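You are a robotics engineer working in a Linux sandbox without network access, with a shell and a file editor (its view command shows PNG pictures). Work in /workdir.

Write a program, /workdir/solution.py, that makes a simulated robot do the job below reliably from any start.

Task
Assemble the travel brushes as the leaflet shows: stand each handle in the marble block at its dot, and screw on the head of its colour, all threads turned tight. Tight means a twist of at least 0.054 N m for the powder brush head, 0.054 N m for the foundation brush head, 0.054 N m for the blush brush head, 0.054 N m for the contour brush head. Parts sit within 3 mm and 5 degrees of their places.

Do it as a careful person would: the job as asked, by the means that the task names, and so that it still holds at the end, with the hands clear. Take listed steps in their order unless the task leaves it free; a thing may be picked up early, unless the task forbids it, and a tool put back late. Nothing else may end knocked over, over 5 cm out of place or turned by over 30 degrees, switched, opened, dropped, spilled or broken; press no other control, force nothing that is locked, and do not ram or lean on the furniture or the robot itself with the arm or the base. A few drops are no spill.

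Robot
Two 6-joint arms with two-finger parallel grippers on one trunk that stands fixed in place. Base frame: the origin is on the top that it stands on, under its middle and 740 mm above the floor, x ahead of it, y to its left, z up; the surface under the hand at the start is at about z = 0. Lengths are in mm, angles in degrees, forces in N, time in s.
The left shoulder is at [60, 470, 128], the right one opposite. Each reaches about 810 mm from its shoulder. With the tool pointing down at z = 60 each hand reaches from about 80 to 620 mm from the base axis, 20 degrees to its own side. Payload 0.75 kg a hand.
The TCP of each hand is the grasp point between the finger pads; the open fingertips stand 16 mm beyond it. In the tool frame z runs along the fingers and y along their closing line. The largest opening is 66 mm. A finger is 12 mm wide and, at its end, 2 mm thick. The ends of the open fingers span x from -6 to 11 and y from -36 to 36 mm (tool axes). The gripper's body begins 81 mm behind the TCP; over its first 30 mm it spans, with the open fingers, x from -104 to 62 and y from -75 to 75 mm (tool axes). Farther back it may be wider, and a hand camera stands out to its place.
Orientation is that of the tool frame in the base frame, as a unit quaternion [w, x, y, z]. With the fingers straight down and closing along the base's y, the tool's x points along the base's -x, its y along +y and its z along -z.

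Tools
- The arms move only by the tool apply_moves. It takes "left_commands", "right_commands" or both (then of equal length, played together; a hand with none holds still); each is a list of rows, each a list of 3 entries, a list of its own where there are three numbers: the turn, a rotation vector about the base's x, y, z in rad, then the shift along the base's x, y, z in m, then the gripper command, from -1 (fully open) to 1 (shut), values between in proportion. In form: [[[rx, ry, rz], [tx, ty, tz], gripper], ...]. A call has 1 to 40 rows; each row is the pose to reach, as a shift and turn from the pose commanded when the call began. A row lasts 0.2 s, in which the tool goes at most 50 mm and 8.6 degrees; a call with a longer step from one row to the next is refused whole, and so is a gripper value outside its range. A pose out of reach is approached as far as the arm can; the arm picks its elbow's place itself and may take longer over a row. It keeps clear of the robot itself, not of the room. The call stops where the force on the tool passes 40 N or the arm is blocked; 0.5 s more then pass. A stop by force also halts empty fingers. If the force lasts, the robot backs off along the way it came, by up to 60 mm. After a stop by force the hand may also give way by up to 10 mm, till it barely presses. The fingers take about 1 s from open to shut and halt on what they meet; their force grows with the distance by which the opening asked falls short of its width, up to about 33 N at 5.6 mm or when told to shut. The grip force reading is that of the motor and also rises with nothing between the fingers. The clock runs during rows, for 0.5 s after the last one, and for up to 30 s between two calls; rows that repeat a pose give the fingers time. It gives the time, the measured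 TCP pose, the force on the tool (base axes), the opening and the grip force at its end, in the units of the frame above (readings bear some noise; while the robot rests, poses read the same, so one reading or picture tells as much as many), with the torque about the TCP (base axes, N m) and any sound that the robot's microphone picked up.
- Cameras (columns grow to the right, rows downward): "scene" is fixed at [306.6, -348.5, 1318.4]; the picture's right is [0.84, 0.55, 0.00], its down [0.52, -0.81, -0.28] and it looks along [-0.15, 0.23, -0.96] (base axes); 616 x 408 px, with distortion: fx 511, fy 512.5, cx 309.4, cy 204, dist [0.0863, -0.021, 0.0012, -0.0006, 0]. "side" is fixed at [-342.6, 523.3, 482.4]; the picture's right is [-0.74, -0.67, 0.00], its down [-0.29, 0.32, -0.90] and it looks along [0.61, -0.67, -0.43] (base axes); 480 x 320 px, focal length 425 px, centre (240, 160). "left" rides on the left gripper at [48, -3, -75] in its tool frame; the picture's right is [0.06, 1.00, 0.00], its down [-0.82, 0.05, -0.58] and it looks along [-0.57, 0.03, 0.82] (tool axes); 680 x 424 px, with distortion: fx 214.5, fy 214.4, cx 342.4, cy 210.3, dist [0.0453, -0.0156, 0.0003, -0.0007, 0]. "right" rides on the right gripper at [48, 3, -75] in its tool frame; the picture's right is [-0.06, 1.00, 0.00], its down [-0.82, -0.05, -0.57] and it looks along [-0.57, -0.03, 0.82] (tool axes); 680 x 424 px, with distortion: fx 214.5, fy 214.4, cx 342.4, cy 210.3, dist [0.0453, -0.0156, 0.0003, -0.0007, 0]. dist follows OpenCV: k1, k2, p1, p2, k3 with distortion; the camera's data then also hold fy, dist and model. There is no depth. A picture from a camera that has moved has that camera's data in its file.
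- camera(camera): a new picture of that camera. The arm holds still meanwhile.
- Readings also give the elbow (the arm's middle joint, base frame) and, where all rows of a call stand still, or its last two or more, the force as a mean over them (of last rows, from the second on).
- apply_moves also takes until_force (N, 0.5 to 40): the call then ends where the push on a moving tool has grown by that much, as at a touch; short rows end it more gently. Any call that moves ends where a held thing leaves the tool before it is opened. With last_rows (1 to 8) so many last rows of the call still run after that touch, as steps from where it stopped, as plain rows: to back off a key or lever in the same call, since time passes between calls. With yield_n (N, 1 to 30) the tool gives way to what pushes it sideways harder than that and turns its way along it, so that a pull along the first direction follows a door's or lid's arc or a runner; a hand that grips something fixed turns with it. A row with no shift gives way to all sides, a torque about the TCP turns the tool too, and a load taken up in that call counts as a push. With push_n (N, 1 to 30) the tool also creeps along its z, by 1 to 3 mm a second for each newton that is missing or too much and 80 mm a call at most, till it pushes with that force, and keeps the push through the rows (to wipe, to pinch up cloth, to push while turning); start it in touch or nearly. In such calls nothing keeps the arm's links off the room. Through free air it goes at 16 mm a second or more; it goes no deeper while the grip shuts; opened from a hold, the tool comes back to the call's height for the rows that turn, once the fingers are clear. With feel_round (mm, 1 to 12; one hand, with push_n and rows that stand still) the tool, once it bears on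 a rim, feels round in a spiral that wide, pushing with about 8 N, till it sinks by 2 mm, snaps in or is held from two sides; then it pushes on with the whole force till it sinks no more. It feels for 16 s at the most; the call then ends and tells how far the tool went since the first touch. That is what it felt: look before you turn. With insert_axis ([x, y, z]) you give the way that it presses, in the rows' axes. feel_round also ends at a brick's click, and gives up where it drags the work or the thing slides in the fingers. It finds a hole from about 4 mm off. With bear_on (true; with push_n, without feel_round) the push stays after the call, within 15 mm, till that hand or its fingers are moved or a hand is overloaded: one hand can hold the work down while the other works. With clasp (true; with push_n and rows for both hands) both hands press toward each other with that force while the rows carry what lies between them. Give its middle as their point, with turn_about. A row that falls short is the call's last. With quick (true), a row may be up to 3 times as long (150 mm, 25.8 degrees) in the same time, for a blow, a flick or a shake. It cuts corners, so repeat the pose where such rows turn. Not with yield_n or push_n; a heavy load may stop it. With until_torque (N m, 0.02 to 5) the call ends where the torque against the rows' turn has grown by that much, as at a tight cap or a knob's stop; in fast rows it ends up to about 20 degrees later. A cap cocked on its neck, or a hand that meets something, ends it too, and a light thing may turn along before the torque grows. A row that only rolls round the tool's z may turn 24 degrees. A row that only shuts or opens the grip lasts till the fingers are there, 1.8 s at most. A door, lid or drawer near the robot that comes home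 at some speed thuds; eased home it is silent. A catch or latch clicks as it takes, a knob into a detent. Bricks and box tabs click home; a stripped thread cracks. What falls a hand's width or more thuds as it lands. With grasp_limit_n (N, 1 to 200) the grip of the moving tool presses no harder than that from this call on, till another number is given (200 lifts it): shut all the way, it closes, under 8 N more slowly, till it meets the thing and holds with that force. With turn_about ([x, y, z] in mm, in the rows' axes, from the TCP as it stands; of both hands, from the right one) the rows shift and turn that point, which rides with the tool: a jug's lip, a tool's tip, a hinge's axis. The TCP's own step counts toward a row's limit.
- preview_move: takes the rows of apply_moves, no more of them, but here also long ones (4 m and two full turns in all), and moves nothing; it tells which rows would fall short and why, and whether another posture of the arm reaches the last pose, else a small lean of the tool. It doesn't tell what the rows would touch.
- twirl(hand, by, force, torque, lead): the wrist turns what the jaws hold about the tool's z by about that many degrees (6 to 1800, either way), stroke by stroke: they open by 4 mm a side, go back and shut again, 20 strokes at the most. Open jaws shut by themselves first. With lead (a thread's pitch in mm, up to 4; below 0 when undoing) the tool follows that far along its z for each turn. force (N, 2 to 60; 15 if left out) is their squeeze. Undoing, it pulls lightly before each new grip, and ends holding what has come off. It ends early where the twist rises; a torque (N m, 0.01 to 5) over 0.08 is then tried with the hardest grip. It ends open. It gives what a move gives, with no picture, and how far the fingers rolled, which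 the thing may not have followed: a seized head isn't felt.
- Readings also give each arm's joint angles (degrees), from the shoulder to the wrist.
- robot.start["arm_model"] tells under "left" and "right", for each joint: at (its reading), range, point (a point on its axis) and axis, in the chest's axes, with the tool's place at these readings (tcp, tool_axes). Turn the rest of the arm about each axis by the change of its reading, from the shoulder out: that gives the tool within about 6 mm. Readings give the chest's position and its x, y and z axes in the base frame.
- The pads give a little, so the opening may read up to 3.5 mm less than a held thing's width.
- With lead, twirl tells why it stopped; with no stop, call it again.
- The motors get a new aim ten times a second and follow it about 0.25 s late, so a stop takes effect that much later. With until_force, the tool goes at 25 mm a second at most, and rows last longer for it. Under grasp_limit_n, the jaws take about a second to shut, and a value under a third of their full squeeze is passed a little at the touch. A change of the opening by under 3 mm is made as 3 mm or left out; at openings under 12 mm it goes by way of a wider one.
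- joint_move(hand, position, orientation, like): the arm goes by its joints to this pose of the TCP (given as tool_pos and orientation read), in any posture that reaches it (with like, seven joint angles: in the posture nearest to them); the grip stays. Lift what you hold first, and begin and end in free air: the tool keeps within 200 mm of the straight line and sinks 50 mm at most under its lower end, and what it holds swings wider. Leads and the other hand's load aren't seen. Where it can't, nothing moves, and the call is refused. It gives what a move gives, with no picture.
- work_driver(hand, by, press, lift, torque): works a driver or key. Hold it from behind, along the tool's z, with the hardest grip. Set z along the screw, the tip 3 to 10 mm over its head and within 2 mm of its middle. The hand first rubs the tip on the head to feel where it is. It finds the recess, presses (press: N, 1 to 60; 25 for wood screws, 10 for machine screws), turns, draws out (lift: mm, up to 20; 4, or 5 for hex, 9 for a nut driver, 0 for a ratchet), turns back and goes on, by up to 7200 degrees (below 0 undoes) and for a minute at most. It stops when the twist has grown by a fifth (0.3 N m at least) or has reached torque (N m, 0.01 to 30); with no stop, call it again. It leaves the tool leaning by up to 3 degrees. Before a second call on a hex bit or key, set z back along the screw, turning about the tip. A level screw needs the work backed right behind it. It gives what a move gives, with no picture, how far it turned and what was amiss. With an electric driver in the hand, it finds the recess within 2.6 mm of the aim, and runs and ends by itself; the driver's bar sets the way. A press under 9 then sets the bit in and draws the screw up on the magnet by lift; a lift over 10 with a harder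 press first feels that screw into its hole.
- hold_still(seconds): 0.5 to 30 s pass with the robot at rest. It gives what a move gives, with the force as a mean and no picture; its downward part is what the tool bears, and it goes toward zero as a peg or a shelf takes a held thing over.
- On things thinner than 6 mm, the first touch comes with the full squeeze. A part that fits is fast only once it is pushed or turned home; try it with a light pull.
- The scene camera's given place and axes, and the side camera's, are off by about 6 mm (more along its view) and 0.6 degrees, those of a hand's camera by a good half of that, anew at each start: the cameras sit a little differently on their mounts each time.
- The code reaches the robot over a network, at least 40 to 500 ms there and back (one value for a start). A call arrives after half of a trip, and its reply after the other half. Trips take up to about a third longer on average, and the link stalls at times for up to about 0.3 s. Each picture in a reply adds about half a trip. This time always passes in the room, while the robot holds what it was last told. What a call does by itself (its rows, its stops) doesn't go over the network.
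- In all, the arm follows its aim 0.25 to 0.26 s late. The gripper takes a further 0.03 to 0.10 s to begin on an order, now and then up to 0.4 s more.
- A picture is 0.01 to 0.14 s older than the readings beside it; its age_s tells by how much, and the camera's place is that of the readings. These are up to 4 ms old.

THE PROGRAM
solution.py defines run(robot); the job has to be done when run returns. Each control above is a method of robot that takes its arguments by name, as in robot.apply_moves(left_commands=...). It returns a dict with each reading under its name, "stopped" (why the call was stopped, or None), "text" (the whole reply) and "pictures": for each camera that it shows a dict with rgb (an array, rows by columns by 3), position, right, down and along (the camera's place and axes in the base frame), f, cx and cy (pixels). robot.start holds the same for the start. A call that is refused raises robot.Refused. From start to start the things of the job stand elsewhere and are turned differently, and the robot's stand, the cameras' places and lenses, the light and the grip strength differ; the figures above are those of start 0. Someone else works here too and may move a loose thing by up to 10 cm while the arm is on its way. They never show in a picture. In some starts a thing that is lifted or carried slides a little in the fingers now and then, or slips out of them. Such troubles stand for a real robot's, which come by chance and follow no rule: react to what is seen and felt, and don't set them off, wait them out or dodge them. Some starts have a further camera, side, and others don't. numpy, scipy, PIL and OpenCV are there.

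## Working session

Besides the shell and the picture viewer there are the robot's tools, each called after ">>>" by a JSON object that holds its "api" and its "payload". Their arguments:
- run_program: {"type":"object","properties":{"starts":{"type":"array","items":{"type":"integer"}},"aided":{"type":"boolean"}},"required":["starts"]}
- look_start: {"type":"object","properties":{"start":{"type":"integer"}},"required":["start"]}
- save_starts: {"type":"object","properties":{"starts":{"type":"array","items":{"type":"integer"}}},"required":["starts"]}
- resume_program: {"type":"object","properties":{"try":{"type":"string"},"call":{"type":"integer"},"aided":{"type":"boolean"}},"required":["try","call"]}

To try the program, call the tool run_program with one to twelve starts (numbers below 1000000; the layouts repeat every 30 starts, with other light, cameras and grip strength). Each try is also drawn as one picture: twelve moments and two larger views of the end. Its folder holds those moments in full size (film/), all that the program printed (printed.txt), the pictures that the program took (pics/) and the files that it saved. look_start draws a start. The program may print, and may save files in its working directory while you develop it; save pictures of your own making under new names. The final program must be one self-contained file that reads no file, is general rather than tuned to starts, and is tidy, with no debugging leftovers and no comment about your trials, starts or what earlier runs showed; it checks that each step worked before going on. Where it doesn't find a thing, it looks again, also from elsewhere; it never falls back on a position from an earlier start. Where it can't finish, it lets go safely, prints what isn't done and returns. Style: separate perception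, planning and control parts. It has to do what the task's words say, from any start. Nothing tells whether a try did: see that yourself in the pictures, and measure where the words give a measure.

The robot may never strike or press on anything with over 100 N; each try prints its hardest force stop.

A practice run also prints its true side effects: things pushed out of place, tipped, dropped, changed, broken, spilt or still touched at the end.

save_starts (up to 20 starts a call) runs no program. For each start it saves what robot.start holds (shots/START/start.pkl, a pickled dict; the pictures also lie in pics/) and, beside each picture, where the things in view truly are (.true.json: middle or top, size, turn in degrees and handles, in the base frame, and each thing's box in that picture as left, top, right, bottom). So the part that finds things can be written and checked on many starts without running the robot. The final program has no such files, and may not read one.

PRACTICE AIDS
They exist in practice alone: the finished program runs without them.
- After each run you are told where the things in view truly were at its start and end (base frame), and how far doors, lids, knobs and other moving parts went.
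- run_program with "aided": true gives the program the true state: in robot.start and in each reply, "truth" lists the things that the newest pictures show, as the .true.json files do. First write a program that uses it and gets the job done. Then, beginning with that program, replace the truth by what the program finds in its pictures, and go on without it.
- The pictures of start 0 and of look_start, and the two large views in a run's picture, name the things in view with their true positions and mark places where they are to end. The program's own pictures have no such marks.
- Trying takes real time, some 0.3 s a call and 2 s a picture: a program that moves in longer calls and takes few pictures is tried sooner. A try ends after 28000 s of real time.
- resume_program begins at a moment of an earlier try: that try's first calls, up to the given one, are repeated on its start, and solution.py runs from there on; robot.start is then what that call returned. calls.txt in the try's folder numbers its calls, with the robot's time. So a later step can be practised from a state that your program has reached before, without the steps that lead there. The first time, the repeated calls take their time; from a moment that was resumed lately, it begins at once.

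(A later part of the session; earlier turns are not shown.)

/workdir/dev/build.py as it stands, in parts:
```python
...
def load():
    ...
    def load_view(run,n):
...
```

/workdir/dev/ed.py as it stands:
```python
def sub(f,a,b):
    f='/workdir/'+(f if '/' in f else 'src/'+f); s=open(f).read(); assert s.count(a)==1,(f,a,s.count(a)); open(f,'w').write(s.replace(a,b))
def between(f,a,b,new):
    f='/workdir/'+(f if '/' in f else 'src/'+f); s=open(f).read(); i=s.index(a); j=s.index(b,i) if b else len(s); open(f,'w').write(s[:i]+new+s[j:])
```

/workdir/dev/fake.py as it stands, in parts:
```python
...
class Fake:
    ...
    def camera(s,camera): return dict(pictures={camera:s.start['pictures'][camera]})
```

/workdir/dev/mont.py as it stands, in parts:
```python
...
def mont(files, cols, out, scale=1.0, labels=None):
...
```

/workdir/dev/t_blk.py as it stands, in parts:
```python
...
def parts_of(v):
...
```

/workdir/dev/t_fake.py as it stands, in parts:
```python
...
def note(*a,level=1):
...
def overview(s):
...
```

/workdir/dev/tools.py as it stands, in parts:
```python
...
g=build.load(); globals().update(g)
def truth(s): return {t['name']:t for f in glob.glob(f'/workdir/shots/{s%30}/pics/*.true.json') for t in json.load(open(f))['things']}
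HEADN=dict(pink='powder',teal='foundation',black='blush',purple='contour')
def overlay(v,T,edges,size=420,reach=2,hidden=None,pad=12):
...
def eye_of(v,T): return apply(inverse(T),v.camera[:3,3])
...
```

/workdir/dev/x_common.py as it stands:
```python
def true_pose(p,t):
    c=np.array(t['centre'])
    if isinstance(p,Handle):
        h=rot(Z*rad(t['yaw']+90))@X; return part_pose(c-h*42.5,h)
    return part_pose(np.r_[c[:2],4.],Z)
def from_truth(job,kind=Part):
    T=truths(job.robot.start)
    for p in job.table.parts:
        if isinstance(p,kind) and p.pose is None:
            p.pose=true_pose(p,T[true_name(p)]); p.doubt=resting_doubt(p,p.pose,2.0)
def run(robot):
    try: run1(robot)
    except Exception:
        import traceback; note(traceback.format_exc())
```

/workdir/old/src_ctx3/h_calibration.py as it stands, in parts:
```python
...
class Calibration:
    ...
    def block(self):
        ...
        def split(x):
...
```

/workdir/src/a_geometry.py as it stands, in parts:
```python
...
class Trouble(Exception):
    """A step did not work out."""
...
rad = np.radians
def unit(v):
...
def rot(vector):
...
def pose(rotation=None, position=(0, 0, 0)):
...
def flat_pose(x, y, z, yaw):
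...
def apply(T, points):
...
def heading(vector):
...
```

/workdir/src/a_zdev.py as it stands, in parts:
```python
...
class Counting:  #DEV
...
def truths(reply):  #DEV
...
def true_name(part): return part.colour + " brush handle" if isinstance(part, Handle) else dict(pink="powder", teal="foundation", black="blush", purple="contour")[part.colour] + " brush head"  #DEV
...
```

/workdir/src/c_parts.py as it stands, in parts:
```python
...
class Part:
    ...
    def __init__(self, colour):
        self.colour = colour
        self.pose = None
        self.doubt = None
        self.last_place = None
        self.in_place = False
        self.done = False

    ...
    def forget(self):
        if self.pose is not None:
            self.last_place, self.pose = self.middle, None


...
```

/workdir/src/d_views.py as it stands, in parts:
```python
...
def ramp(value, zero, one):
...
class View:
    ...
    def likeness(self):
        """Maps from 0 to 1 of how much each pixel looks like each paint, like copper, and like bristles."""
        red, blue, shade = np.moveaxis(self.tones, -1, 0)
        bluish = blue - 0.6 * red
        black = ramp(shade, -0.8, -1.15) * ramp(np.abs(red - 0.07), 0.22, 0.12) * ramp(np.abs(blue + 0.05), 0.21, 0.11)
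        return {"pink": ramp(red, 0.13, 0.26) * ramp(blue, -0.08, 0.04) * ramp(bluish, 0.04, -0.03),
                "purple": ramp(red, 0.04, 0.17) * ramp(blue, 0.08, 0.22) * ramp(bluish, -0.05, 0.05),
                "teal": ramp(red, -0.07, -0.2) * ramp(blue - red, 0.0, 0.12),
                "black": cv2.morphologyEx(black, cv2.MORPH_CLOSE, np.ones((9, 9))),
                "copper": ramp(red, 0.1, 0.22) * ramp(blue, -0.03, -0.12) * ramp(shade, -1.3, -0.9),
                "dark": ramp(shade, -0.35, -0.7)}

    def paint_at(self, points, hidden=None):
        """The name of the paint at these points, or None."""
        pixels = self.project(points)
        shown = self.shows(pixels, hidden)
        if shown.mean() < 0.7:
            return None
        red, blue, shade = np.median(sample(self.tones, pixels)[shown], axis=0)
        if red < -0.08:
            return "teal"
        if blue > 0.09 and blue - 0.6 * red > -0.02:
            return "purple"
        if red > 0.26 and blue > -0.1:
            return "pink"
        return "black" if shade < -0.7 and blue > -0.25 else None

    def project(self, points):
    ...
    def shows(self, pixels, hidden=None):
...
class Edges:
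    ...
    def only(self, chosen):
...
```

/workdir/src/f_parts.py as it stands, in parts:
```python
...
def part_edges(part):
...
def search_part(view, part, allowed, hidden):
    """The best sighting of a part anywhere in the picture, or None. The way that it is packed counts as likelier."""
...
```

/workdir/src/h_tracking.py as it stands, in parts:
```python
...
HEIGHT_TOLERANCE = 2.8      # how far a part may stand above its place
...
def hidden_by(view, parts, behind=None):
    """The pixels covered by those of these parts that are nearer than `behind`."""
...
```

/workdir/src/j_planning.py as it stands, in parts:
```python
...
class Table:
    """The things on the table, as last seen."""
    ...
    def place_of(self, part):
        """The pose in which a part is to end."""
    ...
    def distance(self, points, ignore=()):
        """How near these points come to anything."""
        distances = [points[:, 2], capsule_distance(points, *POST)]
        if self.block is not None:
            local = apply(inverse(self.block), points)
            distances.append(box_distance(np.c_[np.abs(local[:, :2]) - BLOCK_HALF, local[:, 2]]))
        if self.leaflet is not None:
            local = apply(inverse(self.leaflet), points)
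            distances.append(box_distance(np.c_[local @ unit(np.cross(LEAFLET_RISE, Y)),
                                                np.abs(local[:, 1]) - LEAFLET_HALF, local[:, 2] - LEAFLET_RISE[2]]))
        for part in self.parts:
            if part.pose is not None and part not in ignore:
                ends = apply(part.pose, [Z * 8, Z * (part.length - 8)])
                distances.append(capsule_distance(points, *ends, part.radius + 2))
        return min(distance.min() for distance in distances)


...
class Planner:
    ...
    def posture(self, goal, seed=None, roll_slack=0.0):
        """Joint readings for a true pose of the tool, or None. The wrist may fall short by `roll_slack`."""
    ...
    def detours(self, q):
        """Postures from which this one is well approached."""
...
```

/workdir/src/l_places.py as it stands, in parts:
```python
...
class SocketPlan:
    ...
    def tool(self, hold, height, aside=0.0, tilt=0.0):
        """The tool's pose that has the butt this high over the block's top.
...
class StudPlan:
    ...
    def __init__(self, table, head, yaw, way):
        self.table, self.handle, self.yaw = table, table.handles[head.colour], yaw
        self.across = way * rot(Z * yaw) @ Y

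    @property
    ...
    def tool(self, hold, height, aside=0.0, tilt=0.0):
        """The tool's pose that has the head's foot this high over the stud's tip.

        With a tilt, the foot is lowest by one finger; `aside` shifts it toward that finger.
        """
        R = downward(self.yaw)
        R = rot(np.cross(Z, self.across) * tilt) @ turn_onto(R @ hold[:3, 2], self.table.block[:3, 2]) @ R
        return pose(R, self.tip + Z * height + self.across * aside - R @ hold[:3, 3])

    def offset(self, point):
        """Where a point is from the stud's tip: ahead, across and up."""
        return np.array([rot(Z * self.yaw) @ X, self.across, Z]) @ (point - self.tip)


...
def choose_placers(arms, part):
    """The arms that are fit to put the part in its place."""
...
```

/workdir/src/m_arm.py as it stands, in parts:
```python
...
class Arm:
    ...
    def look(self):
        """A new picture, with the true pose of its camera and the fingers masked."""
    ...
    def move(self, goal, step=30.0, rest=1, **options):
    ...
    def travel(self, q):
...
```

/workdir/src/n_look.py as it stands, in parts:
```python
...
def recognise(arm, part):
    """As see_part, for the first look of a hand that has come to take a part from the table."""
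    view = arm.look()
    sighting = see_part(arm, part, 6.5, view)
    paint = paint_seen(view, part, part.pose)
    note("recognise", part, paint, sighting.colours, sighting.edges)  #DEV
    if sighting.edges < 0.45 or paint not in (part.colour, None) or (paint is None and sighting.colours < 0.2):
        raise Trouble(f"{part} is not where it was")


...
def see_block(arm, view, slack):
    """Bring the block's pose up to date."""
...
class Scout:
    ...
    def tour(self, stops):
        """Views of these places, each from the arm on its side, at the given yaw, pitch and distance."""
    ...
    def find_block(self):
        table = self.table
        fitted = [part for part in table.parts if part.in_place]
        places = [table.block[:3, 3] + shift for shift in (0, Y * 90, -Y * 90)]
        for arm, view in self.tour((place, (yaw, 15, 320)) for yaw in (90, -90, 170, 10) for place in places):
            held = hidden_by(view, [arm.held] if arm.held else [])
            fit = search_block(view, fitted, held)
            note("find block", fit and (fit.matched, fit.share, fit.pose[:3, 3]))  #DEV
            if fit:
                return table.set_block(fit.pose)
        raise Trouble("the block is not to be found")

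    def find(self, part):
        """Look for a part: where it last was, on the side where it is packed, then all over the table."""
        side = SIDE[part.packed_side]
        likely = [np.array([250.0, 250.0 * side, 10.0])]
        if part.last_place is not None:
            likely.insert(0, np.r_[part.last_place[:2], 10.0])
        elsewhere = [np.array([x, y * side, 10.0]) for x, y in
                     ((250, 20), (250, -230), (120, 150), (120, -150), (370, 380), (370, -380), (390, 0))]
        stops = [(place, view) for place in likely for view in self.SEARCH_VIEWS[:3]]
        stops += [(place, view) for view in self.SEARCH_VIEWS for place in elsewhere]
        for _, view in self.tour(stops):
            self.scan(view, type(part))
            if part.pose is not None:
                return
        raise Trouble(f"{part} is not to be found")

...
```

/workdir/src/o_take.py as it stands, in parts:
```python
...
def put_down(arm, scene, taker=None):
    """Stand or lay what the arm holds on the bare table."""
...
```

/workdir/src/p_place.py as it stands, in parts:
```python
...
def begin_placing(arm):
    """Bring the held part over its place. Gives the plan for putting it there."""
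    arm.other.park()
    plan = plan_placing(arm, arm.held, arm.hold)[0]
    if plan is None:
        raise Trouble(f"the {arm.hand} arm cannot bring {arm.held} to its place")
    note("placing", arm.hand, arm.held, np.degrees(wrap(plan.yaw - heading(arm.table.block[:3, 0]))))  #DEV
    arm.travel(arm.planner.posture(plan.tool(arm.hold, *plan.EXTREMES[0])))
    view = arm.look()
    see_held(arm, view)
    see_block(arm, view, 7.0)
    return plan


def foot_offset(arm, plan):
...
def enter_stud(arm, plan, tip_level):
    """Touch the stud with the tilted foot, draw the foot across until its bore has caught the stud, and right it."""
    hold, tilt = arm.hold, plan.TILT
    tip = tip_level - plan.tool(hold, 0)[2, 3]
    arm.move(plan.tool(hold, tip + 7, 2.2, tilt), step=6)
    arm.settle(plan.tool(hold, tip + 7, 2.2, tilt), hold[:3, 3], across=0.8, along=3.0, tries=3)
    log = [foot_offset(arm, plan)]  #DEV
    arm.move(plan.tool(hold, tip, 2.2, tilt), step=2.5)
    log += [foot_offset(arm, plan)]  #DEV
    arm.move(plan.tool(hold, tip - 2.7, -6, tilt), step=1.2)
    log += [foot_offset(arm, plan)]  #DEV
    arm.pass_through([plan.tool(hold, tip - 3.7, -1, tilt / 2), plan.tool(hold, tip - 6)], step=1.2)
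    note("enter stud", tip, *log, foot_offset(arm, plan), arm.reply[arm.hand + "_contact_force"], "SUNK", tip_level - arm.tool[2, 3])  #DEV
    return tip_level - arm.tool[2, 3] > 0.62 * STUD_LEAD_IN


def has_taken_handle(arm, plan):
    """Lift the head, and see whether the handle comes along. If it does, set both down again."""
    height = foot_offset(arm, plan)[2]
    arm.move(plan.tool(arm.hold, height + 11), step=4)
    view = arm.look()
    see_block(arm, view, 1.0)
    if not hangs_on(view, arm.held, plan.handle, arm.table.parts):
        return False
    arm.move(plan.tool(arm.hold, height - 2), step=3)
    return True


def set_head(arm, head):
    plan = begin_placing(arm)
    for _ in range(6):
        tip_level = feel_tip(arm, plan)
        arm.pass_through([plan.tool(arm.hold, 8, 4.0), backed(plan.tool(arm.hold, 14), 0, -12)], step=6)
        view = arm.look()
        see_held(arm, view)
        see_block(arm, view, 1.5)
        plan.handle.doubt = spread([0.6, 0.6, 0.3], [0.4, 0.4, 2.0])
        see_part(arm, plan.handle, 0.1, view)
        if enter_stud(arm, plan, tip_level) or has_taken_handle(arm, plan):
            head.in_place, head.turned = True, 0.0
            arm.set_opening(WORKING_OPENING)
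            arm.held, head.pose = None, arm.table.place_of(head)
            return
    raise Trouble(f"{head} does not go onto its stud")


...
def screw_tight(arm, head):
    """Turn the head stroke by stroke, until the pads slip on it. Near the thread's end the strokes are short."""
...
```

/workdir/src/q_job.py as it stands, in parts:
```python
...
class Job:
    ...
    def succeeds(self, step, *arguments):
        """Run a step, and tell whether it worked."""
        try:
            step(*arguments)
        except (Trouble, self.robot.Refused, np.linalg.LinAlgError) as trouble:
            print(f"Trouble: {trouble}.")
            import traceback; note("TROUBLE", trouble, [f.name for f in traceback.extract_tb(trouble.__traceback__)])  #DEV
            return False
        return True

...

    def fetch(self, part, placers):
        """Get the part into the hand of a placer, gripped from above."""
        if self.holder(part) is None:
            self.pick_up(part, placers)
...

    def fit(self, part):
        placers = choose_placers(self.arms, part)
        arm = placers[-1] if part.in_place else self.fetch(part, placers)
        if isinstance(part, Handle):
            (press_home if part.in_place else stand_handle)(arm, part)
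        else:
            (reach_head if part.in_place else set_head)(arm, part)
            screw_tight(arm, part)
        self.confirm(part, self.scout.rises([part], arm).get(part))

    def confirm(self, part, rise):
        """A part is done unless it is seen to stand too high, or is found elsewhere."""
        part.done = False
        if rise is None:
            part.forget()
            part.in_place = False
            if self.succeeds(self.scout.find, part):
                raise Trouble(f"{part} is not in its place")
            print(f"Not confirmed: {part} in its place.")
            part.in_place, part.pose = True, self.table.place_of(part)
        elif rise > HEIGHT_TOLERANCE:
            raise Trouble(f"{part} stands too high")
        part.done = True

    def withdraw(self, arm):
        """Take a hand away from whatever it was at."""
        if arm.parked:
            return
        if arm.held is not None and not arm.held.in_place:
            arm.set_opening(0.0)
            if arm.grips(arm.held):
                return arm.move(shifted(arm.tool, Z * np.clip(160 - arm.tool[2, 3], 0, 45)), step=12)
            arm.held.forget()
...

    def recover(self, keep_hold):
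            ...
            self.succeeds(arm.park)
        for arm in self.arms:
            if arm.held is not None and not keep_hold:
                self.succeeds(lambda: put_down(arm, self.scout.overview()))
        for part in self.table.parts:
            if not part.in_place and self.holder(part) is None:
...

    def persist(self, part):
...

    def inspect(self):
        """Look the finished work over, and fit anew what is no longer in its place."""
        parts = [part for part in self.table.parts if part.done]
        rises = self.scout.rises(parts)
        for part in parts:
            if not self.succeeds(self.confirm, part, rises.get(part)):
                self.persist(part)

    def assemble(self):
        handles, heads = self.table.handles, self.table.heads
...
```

View /workdir/view/m.png

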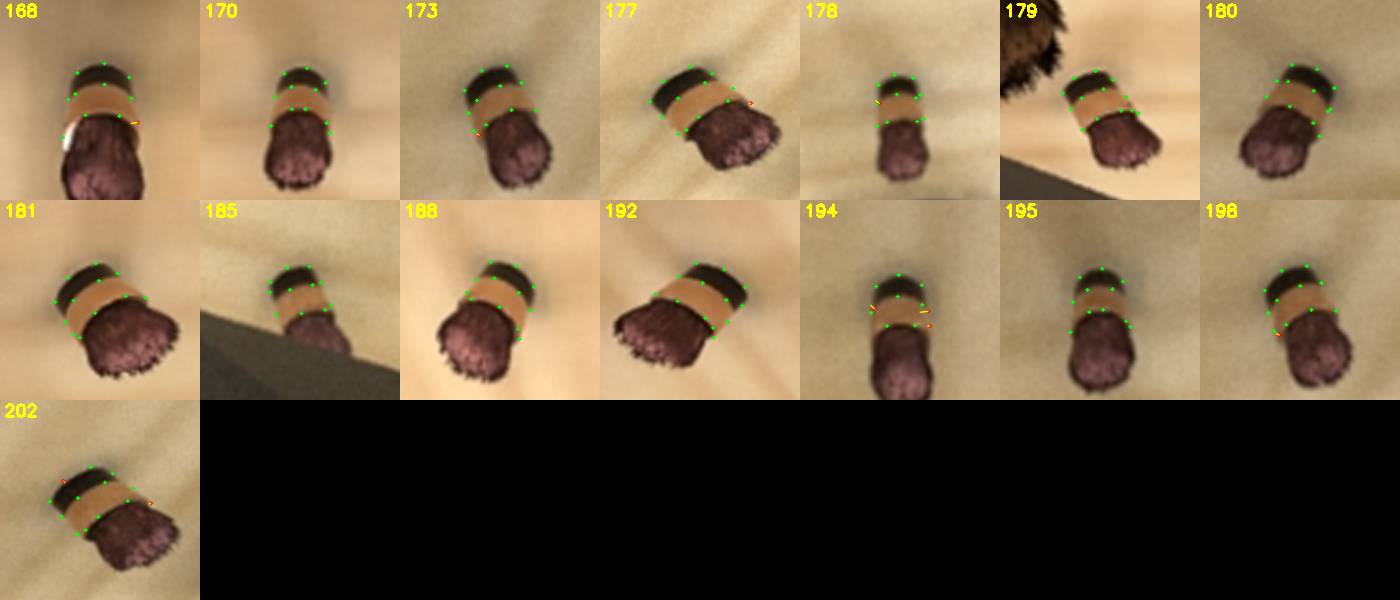

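```bash
cd /workdir/dev && ls *.py | tr '\n' ' '; grep -l search_part *.py; cat t_search.py 2>/dev/null | head -40
```

```text
an1.py an5.py arm1.py blk0.py blk1.py blk2.py build.py ed.py exp1.py exp10.py exp11.py exp2.py exp3.py exp4.py exp5.py exp6.py exp7.py exp8.py exp9.py fake.py fing.py fing2.py fric.py geo.py hshape.py kin.py lib0.py mont.py reach.py reach2.py shape.py studs.py t_bh.py t_blk.py t_blk2.py t_blk3.py t_block.py t_col.py t_dots.py t_fake.py t_search.py tools.py vm.py walls.py x.py x_common.py hshape.py
t_search.py
import sys; sys.path.insert(0,'/workdir/dev')
from tools import *
import time,re
bad=[]
for s in (1,3,6,11,13,17,19,20,24,28):
    run=f'009_start{s}'; n=len(glob.glob(f'runs/{run}/v*.pkl')); T=truth(s)
    tb=Table(); B=T['marble block']; tb.block=flat_pose(*B['centre'][:2],36,rad(B['yaw'])); L=T['leaflet']; tb.leaflet=flat_pose(*L['centre'][:2],0,rad(L['yaw']+90))@pose(None,[-96,0,0])
    for k in range(n-4,n+1):
        v=load_view(run,k); out=[]; t=time.time()
        for c in COLOURS:
            for part,st,name in ((Handle(c),False,c+' brush handle'),(Head(c),True,HEADN[c]+' brush head')):
                r=search_part(v,part,st,tb.may_hold); tc=np.array(T[name]['centre'])
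                mine=(v.hand=='left')==(not st)
                vis=v.shows(v.project(tc[None]-(Z*20 if st else 0)))[0]
                if r is None:
                    if mine: out.append('None' if vis else '-')
                    continue
                part.pose=r.pose; e=part.middle-tc; wrong=np.linalg.norm(e[:2])>22 or (not st and r.pose[0,2]<0)
                if mine or (wrong and r.merit>.12): out.append(f"{c[:2]}{'WRONG'+type(part).__name__ if wrong else ''} {r.colours:.2f}/{r.edges:.2f}"+(f" z{e[2]:.0f}" if not wrong else ''))
                if (wrong and r.merit>.12) or (mine and r.merit<.4): bad.append(overlay(v,r.pose,part_edges(part)(eye_of(v,r.pose)),200,pad=20))
        ('WRONG' in str(out) or 'None' in str(out) or len(sys.argv)>1) and print(s,k,v.hand[0],' | '.join(out))
mont(bad[:45],9,'view/m.png',1,list(range(45)))
```

```bash
cd /workdir/dev && cat > t_search2.py <<'E'
from t_blk import *
import time
g['note']=lambda *a,**k:None
cols=sys.argv[1].split(','); bad=[];lab=[]
for run in sys.argv[2:]:
    N=len(glob.glob(f'/workdir/runs/{run}/v*.pkl')); s=int(run.split('start')[1]); T=truth(s); ok=miss=wrong=0; t0=time.time()
    for n in range(13,N+1):
        d=pickle.load(open(f'/workdir/runs/{run}/v{n:03d}.pkl','rb'))
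        if d['tool'][2,3]<150 or d['held']!='None' or d['tool'][2,2]>-.7: continue
        v=load_view(run,n); parts=parts_of(v); tb=Table(); tb.block=d['block']; L=T['leaflet']; tb.leaflet=flat_pose(*L['centre'][:2],0,rad(L['yaw']+90))@pose(None,[-96,0,0])
        for p in parts:
            if p.colour not in cols: continue
            name=p.colour+' brush handle' if isinstance(p,Handle) else HEADN[p.colour]+' brush head'
            if p.in_place: continue
            places=[np.array(T[name]['centre'])]+([p.middle] if p.pose is not None else [])+[np.array([139,-11,25.])]*(run=='025_start3' and n>167 and isinstance(p,Head))
            q=type(p)(p.colour); hidden=hidden_by(v,[o for o in parts if o is not p])
            r=search_part(v,q,tb.may_hold,hidden); c=places[-1]; ray=c-v.camera[:3,3]
            vis=v.shows(v.project(np.array([c,c-Z*15])),hidden).all() and np.linalg.norm(ray)<380 and unit(ray)[2]<-.6
            if r is None: miss+=vis; continue
            q.pose=r.pose
            if min(np.linalg.norm((q.middle-c)[:2]) for c in places)<25: ok+=1
            else: wrong+=1; bad.append(overlay(v,r.pose,part_edges(q)(eye_of(v,r.pose)).only(slice(0,None,3)),200,pad=20)); lab.append(f'{s}:{n} {p.colour[:2]} {type(p).__name__[:2]} {r.colours:.2f}/{r.edges:.2f}')
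    print(run,'ok',ok,'missed',miss,'wrong',wrong,'%.0fs'%(time.time()-t0),flush=True)
if bad: mont(bad[:28],7,'/workdir/view/m.png',1,lab)
E
python3 t_search2.py black 025_start3 025_start17 025_start7 025_start28 > /tmp/a.txt &
sleep 20; cd /workdir; python3 - <<'E'
import sys; sys.path.insert(0,'/workdir/dev')
from ed import *
sub('d_views.py','''        black = ramp(shade, -0.8, -1.15) * ramp(np.abs(red - 0.07), 0.22, 0.12) * ramp(np.abs(blue + 0.05), 0.21, 0.11)
''','''        black = ramp(shade, -0.8, -1.15) * ramp(np.abs(red - 0.08), 0.22, 0.13) * ramp(np.abs(blue + 0.11), 0.28, 0.18)
''')
sub('d_views.py','''shade < -0.7 and blue > -0.25 else''','''shade < -0.7 and blue > (-0.25 if shade > -1.15 else -0.36) else''')
sub('n_look.py','''    if sighting.edges < 0.45 or paint not in (part.colour, None) or (paint is None and sighting.colours < 0.2):
''','''    unclear = paint is None and sighting.colours < 0.2
    if sighting.edges < (0.7 if unclear else 0.45) or paint not in (part.colour, None):
''')
E
cd dev; python3 t_search2.py black 025_start3 025_start17 025_start7 025_start28; wait; echo old; cat /tmp/a.txt
```

```text
025_start3 ok 26 missed 0 wrong 1 11s
025_start17 ok 14 missed 7 wrong 0 6s
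025_start7 ok 9 missed 2 wrong 0 7s
025_start28 ok 5 missed 5 wrong 0 8s
old
025_start3 ok 13 missed 10 wrong 0 11s
025_start17 ok 14 missed 7 wrong 0 6s
025_start7 ok 9 missed 2 wrong 0 7s
025_start28 ok 5 missed 5 wrong 0 8s
```

View /workdir/view/m.png

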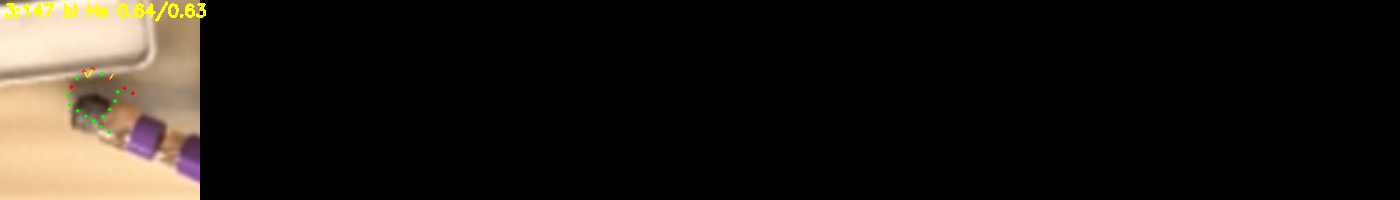

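```bash
cd /workdir && sed -n 84,203p src/j_planning.py; ls runs/025_start3 | grep -v '^v' ; cat runs/025_start3/printed.txt | head -30; cat dev/t_fake.py
```

```text
def hand_points(opening):
    return np.vstack([PALM_POINTS] + [finger_points(FINGER_POINTS, opening, side) for side in (-1, 1)])


def swing(start, goal):
    """Joint readings evenly from one posture to another."""
    count = int(np.max(np.abs(goal - start) / rad([4, 4, 5, 7, 7, 7]))) + 1
    return [start + (goal - start) * k / count for k in range(1, count + 1)]


class Planner:
    """Finds postures and routes for one arm that keep clear of the table's things and of the other hand."""

    def __init__(self, arm):
        self.arm, self.table = arm, arm.table

    def posture(self, goal, seed=None, roll_slack=0.0):
        """Joint readings for a true pose of the tool, or None. The wrist may fall short by `roll_slack`."""
        limits = self.arm.kinematics.limits + rad([[2, -2], [2, -2], [10, -2], [2, -2], [3, -3], [2, -2]])
        if seed is None:
            side = SIDE[self.arm.hand]
            bearing = -side * heading(goal[:3, 3] - self.arm.kinematics.shoulder)
            seed = np.r_[bearing, rad([5, 95, 0, 80]), wrap(bearing + side * heading(-goal[:3, 0]))]
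        q = self.arm.model.solve(goal, seed)
        if q is None:
            return None
        q[5] = wrap(q[5])
        within = np.clip(q, *limits.T)
        return within if np.all(np.abs(within - q) <= [0, 0, 0, 0, 0, roll_slack]) else None

    def shape(self, opening=None):
        """Points of the hand and of what it holds, in the tool frame."""
        arm = self.arm
        points = hand_points(arm.opening if opening is None else opening)
        if arm.held is not None:
            rims = [ring(arm.held.radius, 6, z) for z in np.linspace(0, arm.held.length, 5)]
            points = np.vstack([points, apply(arm.hold, np.vstack(rims))])
        return points

    def clearance(self, q, shape, ignore=(), other_hand=True):
        """The least gap between the arm in this posture and anything else; also its tool and lowest point."""
        arm, other = self.arm, self.arm.other
        tool = arm.model.tool(q)
        points = apply(tool, shape)
        back = 15 * np.cos(q[1]) - 310 * np.sin(q[1])
        elbow = abs(arm.kinematics.shoulder[1]) + back * np.sin(q[0]) + 45 * abs(np.cos(q[0]))
        gap = min(self.table.distance(points, [*ignore, arm.held, other.held]), ELBOW_ROOM[arm.hand] - elbow)
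        if other_hand:
            other_tool = other.tool
            if np.linalg.norm(tool[:3, 3] - other_tool[:3, 3]) < 450:
                gap = min(gap, cdist(points, apply(other_tool, hand_points(other.opening))).min() - 5)
        return gap, tool[:3, 3], points[:, 2].min()

    def assess(self, tools, opening, ignore=(), roll_slack=0.0):
        """Over these poses of the hand: the elbow's least bend, the least gap, and the wrist's greatest roll."""
        postures = [self.posture(tool, None, roll_slack) for tool in tools]
        if any(q is None for q in postures):
            return 0.0, -np.inf, np.inf
        gap = min(self.clearance(q, hand_points(opening), ignore, False)[0] for q in postures)
        return min(q[2] for q in postures), gap, max(abs(q[5]) for q in postures)

    def detours(self, q):
        """Postures from which this one is well approached."""
        tool = self.arm.model.tool(q)
        outward = unit((tool[:3, 3] - self.arm.kinematics.shoulder) * [1, 1, 0])
        across = np.cross(Z, outward)
        found = [q]
        for up, out, aside, lean in ((45, 0, 0, 0), (110, 0, 0, 0), (70, 45, 0, 0), (140, 90, 0, 0), (45, 0, 0, 15),
                                     (110, 0, 0, 30), (10, -20, 80, 0), (10, -20, -80, 0)):
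            goal = pose(rot(-across * rad(lean)) @ tool[:3, :3], tool[:3, 3] + Z * up + outward * out + across * aside)
            via = self.posture(goal, q, rad(10))
            if via is not None and abs(via[5] - q[5]) < 1:
                found.append(via)
        return found

    def route(self, goal):
        """A clear path of joint readings to this posture. It keeps high between its ends."""
        start, shape = self.arm.joints, self.shape()
        ends = [self.clearance(q, shape) for q in (start, goal)]
        least = min(ends[0][0], ends[1][0], 8.0) - 3.0
        legs = {}

        def leg(a, b):
            key = a.tobytes() + b.tobytes()
            if key not in legs:
                path, shortfall = swing(a, b), 0.0
                for q in path:
                    gap, place, low = self.clearance(q, shape)
                    wanted = min(25.0, *(end[0] + 0.2 * np.linalg.norm(place - end[1]) for end in ends))
                    height = min(TRAVEL_HEIGHT, *(end[2] + 0.7 * np.linalg.norm((place - end[1])[:2]) for end in ends))
                    shortfall = max(shortfall, wanted - gap, (height - low) / 4, np.inf if gap < least else 0)
                    if shortfall == np.inf:
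                        break
                legs[key] = (path if np.any(a != b) else [], shortfall)
            return legs[key]

        def length(stops):
            return sum(len(swing(a, b)) for a, b in zip(stops, stops[1:]))

        best, best_cost = None, np.inf
        arrivals = self.detours(goal)
        for stops in sorted(([start, a, b, goal] for a in self.detours(start) for b in arrivals), key=length):
            if length(stops) >= best_cost:
                break
            paths, shortfalls = zip(*(leg(a, b) for a, b in zip(stops, stops[1:])))
            cost = length(stops) + 3 * max(shortfalls)
            if cost < best_cost:
                best, best_cost = sum(paths, []), cost
        if best is None:
            raise Trouble(f"the {self.arm.hand} arm has no clear way")
        note("route", self.arm.hand, len(best), best_cost, [round(e[0], 1) for e in ends], np.degrees(goal), level=2)  #DEV
        return best or [goal]

    def vantage(self, target, yaw, pitch, distance, least_gap=20.0):
        """The posture whose camera sees the target clear of the fingers, or None."""
        R = downward(yaw, pitch)
        q = self.posture(pose(R, target - R @ (np.array([48.0, 0, -75]) + unit([-0.25, 0, 1]) * distance)))
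        return q if q is not None and self.clearance(q, self.shape())[0] >= least_gap else None
calls.txt
ck_bearings.pkl
ck_handle_black.pkl
ck_handle_pink.pkl
ck_handle_purple.pkl
ck_handle_teal.pkl
ck_head_black.pkl
ck_head_pink.pkl
ck_head_purple.pkl
ck_head_teal.pkl
film
film.png
log.txt
moves.pkl
pics
printed.txt
solution.py
Trouble: the purple handle is not where it was.
Trouble: the purple head has left the fingers.
Trouble: the purple head is not where it was.
Trouble: the purple head is not where it was.
Trouble: the purple head is not where it was.
Trouble: the black head is not where it was.
Trouble: the black head is not to be found.
Trouble: the teal handle stands too high.
Trouble: no arm reaches the place of the teal handle.
Trouble: no arm reaches the place of the teal handle.
Trouble: no arm reaches the place of the teal handle.
Trouble: no arm reaches the place of the teal handle.
Trouble: no arm reaches the place of the teal handle.
Trouble: the pink handle stands too high.
Trouble: no arm reaches the place of the pink handle.
Trouble: no arm reaches the place of the pink handle.
Trouble: no arm reaches the place of the pink handle.
Trouble: no arm reaches the place of the pink handle.
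Trouble: no arm reaches the place of the pink handle.
Trouble: the purple handle is not in its place.
Trouble: the block has been moved.
Trouble: the black handle stands too high.
Trouble: no arm reaches the place of the black handle.
Trouble: no arm reaches the place of the black handle.
Trouble: no arm reaches the place of the black handle.
Trouble: no arm reaches the place of the black handle.
Trouble: no arm reaches the place of the black handle.
Not done: the teal handle, the pink handle, the black handle, the purple head.
"""Runs the job's motions on the stand-in with perception stubbed out."""
import sys,time; from fake import *
import os; os.chdir('/tmp')
exec(open('/workdir/dev/x_common.py').read(),g)
g['keep']=g['checkpoint']=g['record']=g['tell']=lambda *a:None; g['LEVEL']=0
V=int(os.environ.get('V',0)); LOG=[]
def note(*a,level=1):
    if a[0] in('TROUBLE','put down') or V and level<=V: print('  ',*a)
    if a[0]=='placing': LOG.append(f'{a[1][0]}{a[3]:.0f}')
    if a[0]=='bends': LOG.append(str(a[2].round().astype(int).tolist()))
    if a[0]=='stroke' and abs(abs(a[1][0])-160)>1: LOG.append(f'stroke{a[1][:2].round()}')
g['note']=note
def bearings(s):
    T=truths(s.robot.start); B=T['marble block']; s.table.block=flat_pose(*B['centre'][:2],36,rad(B['yaw'])); L=T['leaflet']; s.table.leaflet=flat_pose(*L['centre'][:2],0,rad(L['yaw']+90))@pose(None,[-96,0,0])
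    for a in s.arms:
        a.model.seat=pose(None,[48,0,-75]); a.friction=lambda q:(np.zeros(6),np.zeros(6)); a.look=lambda:None; a.grips=lambda p:True; a.park()
def overview(s):
    for a in s.arms: a.park()
    return s
def bare(s):
    T=truths(s.robot.start); P=np.stack([*np.meshgrid(np.arange(20,420,5.),np.arange(-240,280,5.)),np.zeros((104,80))],-1).reshape(-1,3); r=np.linalg.norm(P,axis=1)-50
    for n in('marble block','handle tray','brush head tray','leaflet'):
        t=T[n]; loc=(P-t['centre'])@rot(Z*rad(t['yaw'])); r=np.minimum(r,box_distance(np.abs(loc[:,:2])-np.array(t['size'][:2])/2)-5)
    return P,r
def scan(s,view,kind): g['from_truth'](s,kind)
S=g['Scout']; S.get_bearings=bearings; S.overview=overview; S.scan=scan; S.find_block=lambda s:None
for n in('see_part','recognise','see_held','see_block'): g[n]=lambda *a:None
g['bare_spots']=bare; g['sight_in_place']=lambda *a:True; g['rise_of']=lambda *a:0.; g['resisting_twist']=lambda *a:1
g['print']=lambda *a:None
for n in sys.argv[1:]:
    f=Fake(int(n)); t=time.time(); LOG.clear(); j=g['Job'](f); j.run()
    print(n,'sim',round(f.t),'cpu',round(time.time()-t),all(p.done for p in j.table.parts),' '.join(LOG),flush=True)
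```

```bash
cd /workdir && cat > /tmp/e2.py <<'E'
import sys; sys.path.insert(0,'/workdir/dev')
from ed import *
f='p_place.py'
between(f,'def has_taken_handle(','def set_head(','')
sub(f,'''        if enter_stud(arm, plan, tip_level) or has_taken_handle(arm, plan):''','''        if enter_stud(arm, plan, tip_level):''')
sub(f,'''    arm.travel(arm.planner.posture(plan.tool(arm.hold, *plan.EXTREMES[0])))
    view = arm.look()
''','''    for lookout in arm.planner.detours(arm.planner.posture(plan.tool(arm.hold, *plan.EXTREMES[0])))[1:2]:
        arm.travel(lookout)
        see_block(arm, arm.look(), 7.0)
    arm.travel(arm.planner.posture(plan.tool(arm.hold, *plan.EXTREMES[0])))
    view = arm.look()
''')
sub(f,'''    """Bring the held part over its place. Gives the plan for putting it there."""''','''    """Bring the held part over its place, after a look from higher up. Gives the plan for putting it there."""''')
sub(f,'''    arm.move(plan.tool(hold, tip - 2.7, -6, tilt), step=1.2)
''','''    arm.move(plan.tool(hold, tip - 2.7, -6, tilt), step=1.2)
    plan.lead -= 0.5 * foot_offset(arm, plan)[0]
''')
f='l_places.py'
sub(f,'''        self.across = way * rot(Z * yaw) @ Y
''','''        self.ahead, self.across = rot(Z * yaw) @ X, way * rot(Z * yaw) @ Y
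        self.lead = 0.0         # how far ahead to aim, against the arm's drift
''')
sub(f,'''        return pose(R, self.tip + Z * height + self.across * aside - R @ hold[:3, 3])''','''        return pose(R, self.tip + Z * height + self.across * aside + self.ahead * self.lead - R @ hold[:3, 3])''')
sub(f,'np.array([rot(Z * self.yaw) @ X, self.across, Z])','np.array([self.ahead, self.across, Z])')
f='c_parts.py'
sub(f,'''        self.last_place = None
''','''        self.last_pose = None
''')
sub(f,'''            self.last_place, self.pose = self.middle, None''','''            self.last_pose, self.pose = self.pose, None''')
sub('n_look.py','''        if part.last_place is not None:
            likely.insert(0, np.r_[part.last_place[:2], 10.0])''','''        if part.last_pose is not None:
            likely.insert(0, np.r_[apply(part.last_pose, Z * part.length / 2)[:2], 10.0])''')
sub('j_planning.py','''            if part.pose is not None and part not in ignore:
                ends = apply(part.pose, [Z * 8, Z * (part.length - 8)])''','''            T = part.last_pose if part.pose is None else part.pose
            if T is not None and part not in ignore:
                ends = apply(T, [Z * 8, Z * (part.length - 8)])''')
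sub('n_look.py','''        for arm, view in self.tour((place, (yaw, 15, 320)) for yaw in (90, -90, 170, 10) for place in places):''','''        yaws = np.degrees(heading(table.block[:3, 0])) + np.array([90, 45, 135, 0, 180, -90])
        for arm, view in self.tour((place, (yaw, 15, 320)) for place in places for yaw in yaws):''')
f='q_job.py'
between(f,'    def fit(self, part):','    def withdraw(','''    def fit(self, part):
        if part.in_place:
            self.check_place(part, self.scout.rises([part]))
        placers = choose_placers(self.arms, part)
        arm = placers[-1] if part.in_place else self.fetch(part, placers)
        if isinstance(part, Handle):
            (press_home if part.in_place else stand_handle)(arm, part)
        else:
            (reach_head if part.in_place else set_head)(arm, part)
            screw_tight(arm, part)
        self.confirm(part, self.scout.rises([part], arm))

    def check_place(self, part, rises):
        """A part that was not seen in its place is looked for elsewhere."""
        if part not in rises:
            part.forget()
            part.in_place = False
            if not self.succeeds(self.scout.find, part):
                print(f"Not confirmed: {part} in its place.")
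                part.in_place, part.pose = True, self.table.place_of(part)

    def confirm(self, part, rises):
        """A part is done unless it is found elsewhere, or seen to stand too high."""
        part.done = False
        self.check_place(part, rises)
        if not part.in_place:
            raise Trouble(f"{part} is not in its place")
        if rises.get(part, 0.0) > HEIGHT_TOLERANCE:
            raise Trouble(f"{part} stands too high")
        part.done = True

''')
between(f,'    def inspect(self):','    def assemble(','''    def inspect(self):
        """Look the finished brushes over, and fit anew a head that is no longer in its place."""
        heads = [head for head in self.table.heads.values() if head.done]
        rises = self.scout.rises(heads)
        for head in heads:
            if not self.succeeds(self.confirm, head, rises):
                self.persist(head)

''')
E
python3 /tmp/e2.py; grep -n "last_place" src/*.py; sed -n 1,30p dev/build.py; cd dev; python3 t_fake.py 3 7 17 28
```

```text
import glob,sys,re
def source(extra=(),final=False):
    parts=[open(f).read() for f in sorted(glob.glob('/workdir/src/*.py'))+list(extra)]
    if final: parts=[''.join(l for l in p.splitlines(True) if not l.rstrip().endswith('#DEV')) for p in parts]
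    return '\n\n'.join(p.strip('\n')+'\n' for p in parts if p.strip())
def load():
    g={}
    for f in sorted(glob.glob('/workdir/src/*.py')): exec(compile(open(f).read(),f,'exec'),g)
    g['note']=lambda *a,level=1: print(*a) if level<=g.get('LEVEL',1) else None
    import pickle,cv2
    def load_view(run,n):
        d=pickle.load(open(f'/workdir/runs/{run}/v{n:03d}.pkl','rb')); rgb=cv2.imdecode(d['png'],1)
        v=g['View'](dict(rgb=rgb,f=d['focal'][0],fy=d['focal'][1],cx=d['centre'][0],cy=d['centre'][1],dist=d['lens'],right=d['camera'][:3,0],down=d['camera'][:3,1],along=d['camera'][:3,2],position=d['camera'][:3,3]))
        v.tool=d['tool']; v.joints=d['joints']; v.opening=d['opening']; v.bgr=rgb[...,::-1].copy(); v.hand=d['hand']; v.number=n; v.white=d.get('white',v.white); v.d=d
        v.hidden=v.outline_mask(g['finger_hulls'](v.tool,v.opening)); return v
    g['load_view']=load_view
    return g
if __name__=='__main__':
    import base64,zlib
    a=sys.argv[1:]; s=source([x for x in a if x.endswith('.py')],'final' in a)
    for x in a:
        if x.endswith('.pkl'): s+='\nSAVED=%r\n'%base64.b64encode(zlib.compress(open(x,'rb').read()))
    open('/workdir/solution.py','w').write(s)
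   put down the teal handle [135. -10.   0.] 73.41599609664249
   put down the pink handle [135. -10.   0.] 73.41599609664249
   put down the purple handle [135. -10.   0.] 73.41599609664249
   put down the black handle [135. -10.   0.] 73.41599609664249
   put down the teal head [135. -10.   0.] 73.41599609664249
   put down the pink head [135. -10.   0.] 73.41599609664249
   put down the purple head [135. -10.   0.] 73.41599609664249
   put down the black head [135. -10.   0.] 73.41599609664249
3 sim 866 cpu 17 True [111, 0] l90 [106, 0] l90 [116, 0] l90 [115, 0] l90 [101, 0] l90 [94, 0] l90 [110, 0] l90 [107, 0] l90
7 sim 653 cpu 9 True [65, 55] r90 [59, 75] r-90 [68, 94] r-90 [68, 66] r90 [50, 69] r90 [37, 56] r90 [59, 83] r90 [56, 75] r90
   put down the purple handle [125.  15.   0.] 73.43505824186792
   put down the black handle [125.  15.   0.] 73.43505824186792
   put down the purple head [125.  15.   0.] 73.43505824186792
   put down the black head [125.  15.   0.] 73.43505824186792
17 sim 764 cpu 13 True [81, 68] r90 [72, 88] r90 [91, 0] l-90 [62, 35] l90 [67, 51] r90 [53, 75] r90 [82, 0] l-90 [72, 0] l90
   put down the teal handle [130. -15.   0.] 73.42719185044027
   put down the purple handle [130. -15.   0.] 73.42719185044027
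   put down the black handle [130. -15.   0.] 73.42719185044027
   put down the teal head [130. -15.   0.] 73.42719185044027
   put down the pink head [130. -15.   0.] 118.42719185044027
   put down the purple head [130. -15.   0.] 28.427191850440273
   put down the black head [130. -15.   0.] 28.427191850440273
28 sim 866 cpu 17 True [107, 38] l-90 [107, 44] r90 [78, 0] l90 [85, 23] l90 [99, 0] l-90 [101, 0] l-90 [87, 0] l90 [92, 0] l90
```

```bash
cd /workdir && cat > /tmp/e3.py <<'E'
import sys; sys.path.insert(0,'/workdir/dev')
from ed import *
f='q_job.py'
sub(f,'except (Trouble, self.robot.Refused, np.linalg.LinAlgError) as trouble:','except (Trouble, self.robot.Refused, ValueError, cv2.error) as trouble:')
sub(f,'''    def fit(self, part):
''','''    def fit(self, part):
        self.free_hands(part)
''')
sub(f,'''    def fetch(self, part, placers):''','''    def free_hands(self, keep=None):
        for arm in self.arms:
            if arm.held not in (None, keep):
                put_down(arm, self.scout.overview())

    def fetch(self, part, placers):''')
sub(f,'''        for arm in self.arms:
            if arm.held is not None and not keep_hold:
                self.succeeds(lambda: put_down(arm, self.scout.overview()))
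''','''        if not keep_hold:
            self.succeeds(self.free_hands)
''')
E
python3 /tmp/e3.py; cat > dev/exp12.py <<'E'
_enter=enter_stud
def enter_stud(arm,plan,level):
    r=_enter(arm,plan,level)
    T=truths(arm.robot.camera(camera=arm.hand)).get(true_name(arm.held))
    if T: z=T['foot_top_z'][0]; note('ENTERED? mine',r,'true',z<91.6,z)
    return r
def run1(robot): Job(Counting(robot)).run()
E
cat dev/x_common.py dev/exp12.py > dev/x.py; python3 dev/build.py dev/x.py; cd dev && python3 t_fake.py 7
```

```text
7 sim 653 cpu 9 True [65, 55] r90 [59, 75] r-90 [68, 94] r-90 [68, 66] r90 [50, 69] r90 [37, 56] r90 [59, 83] r90 [56, 75] r90
```

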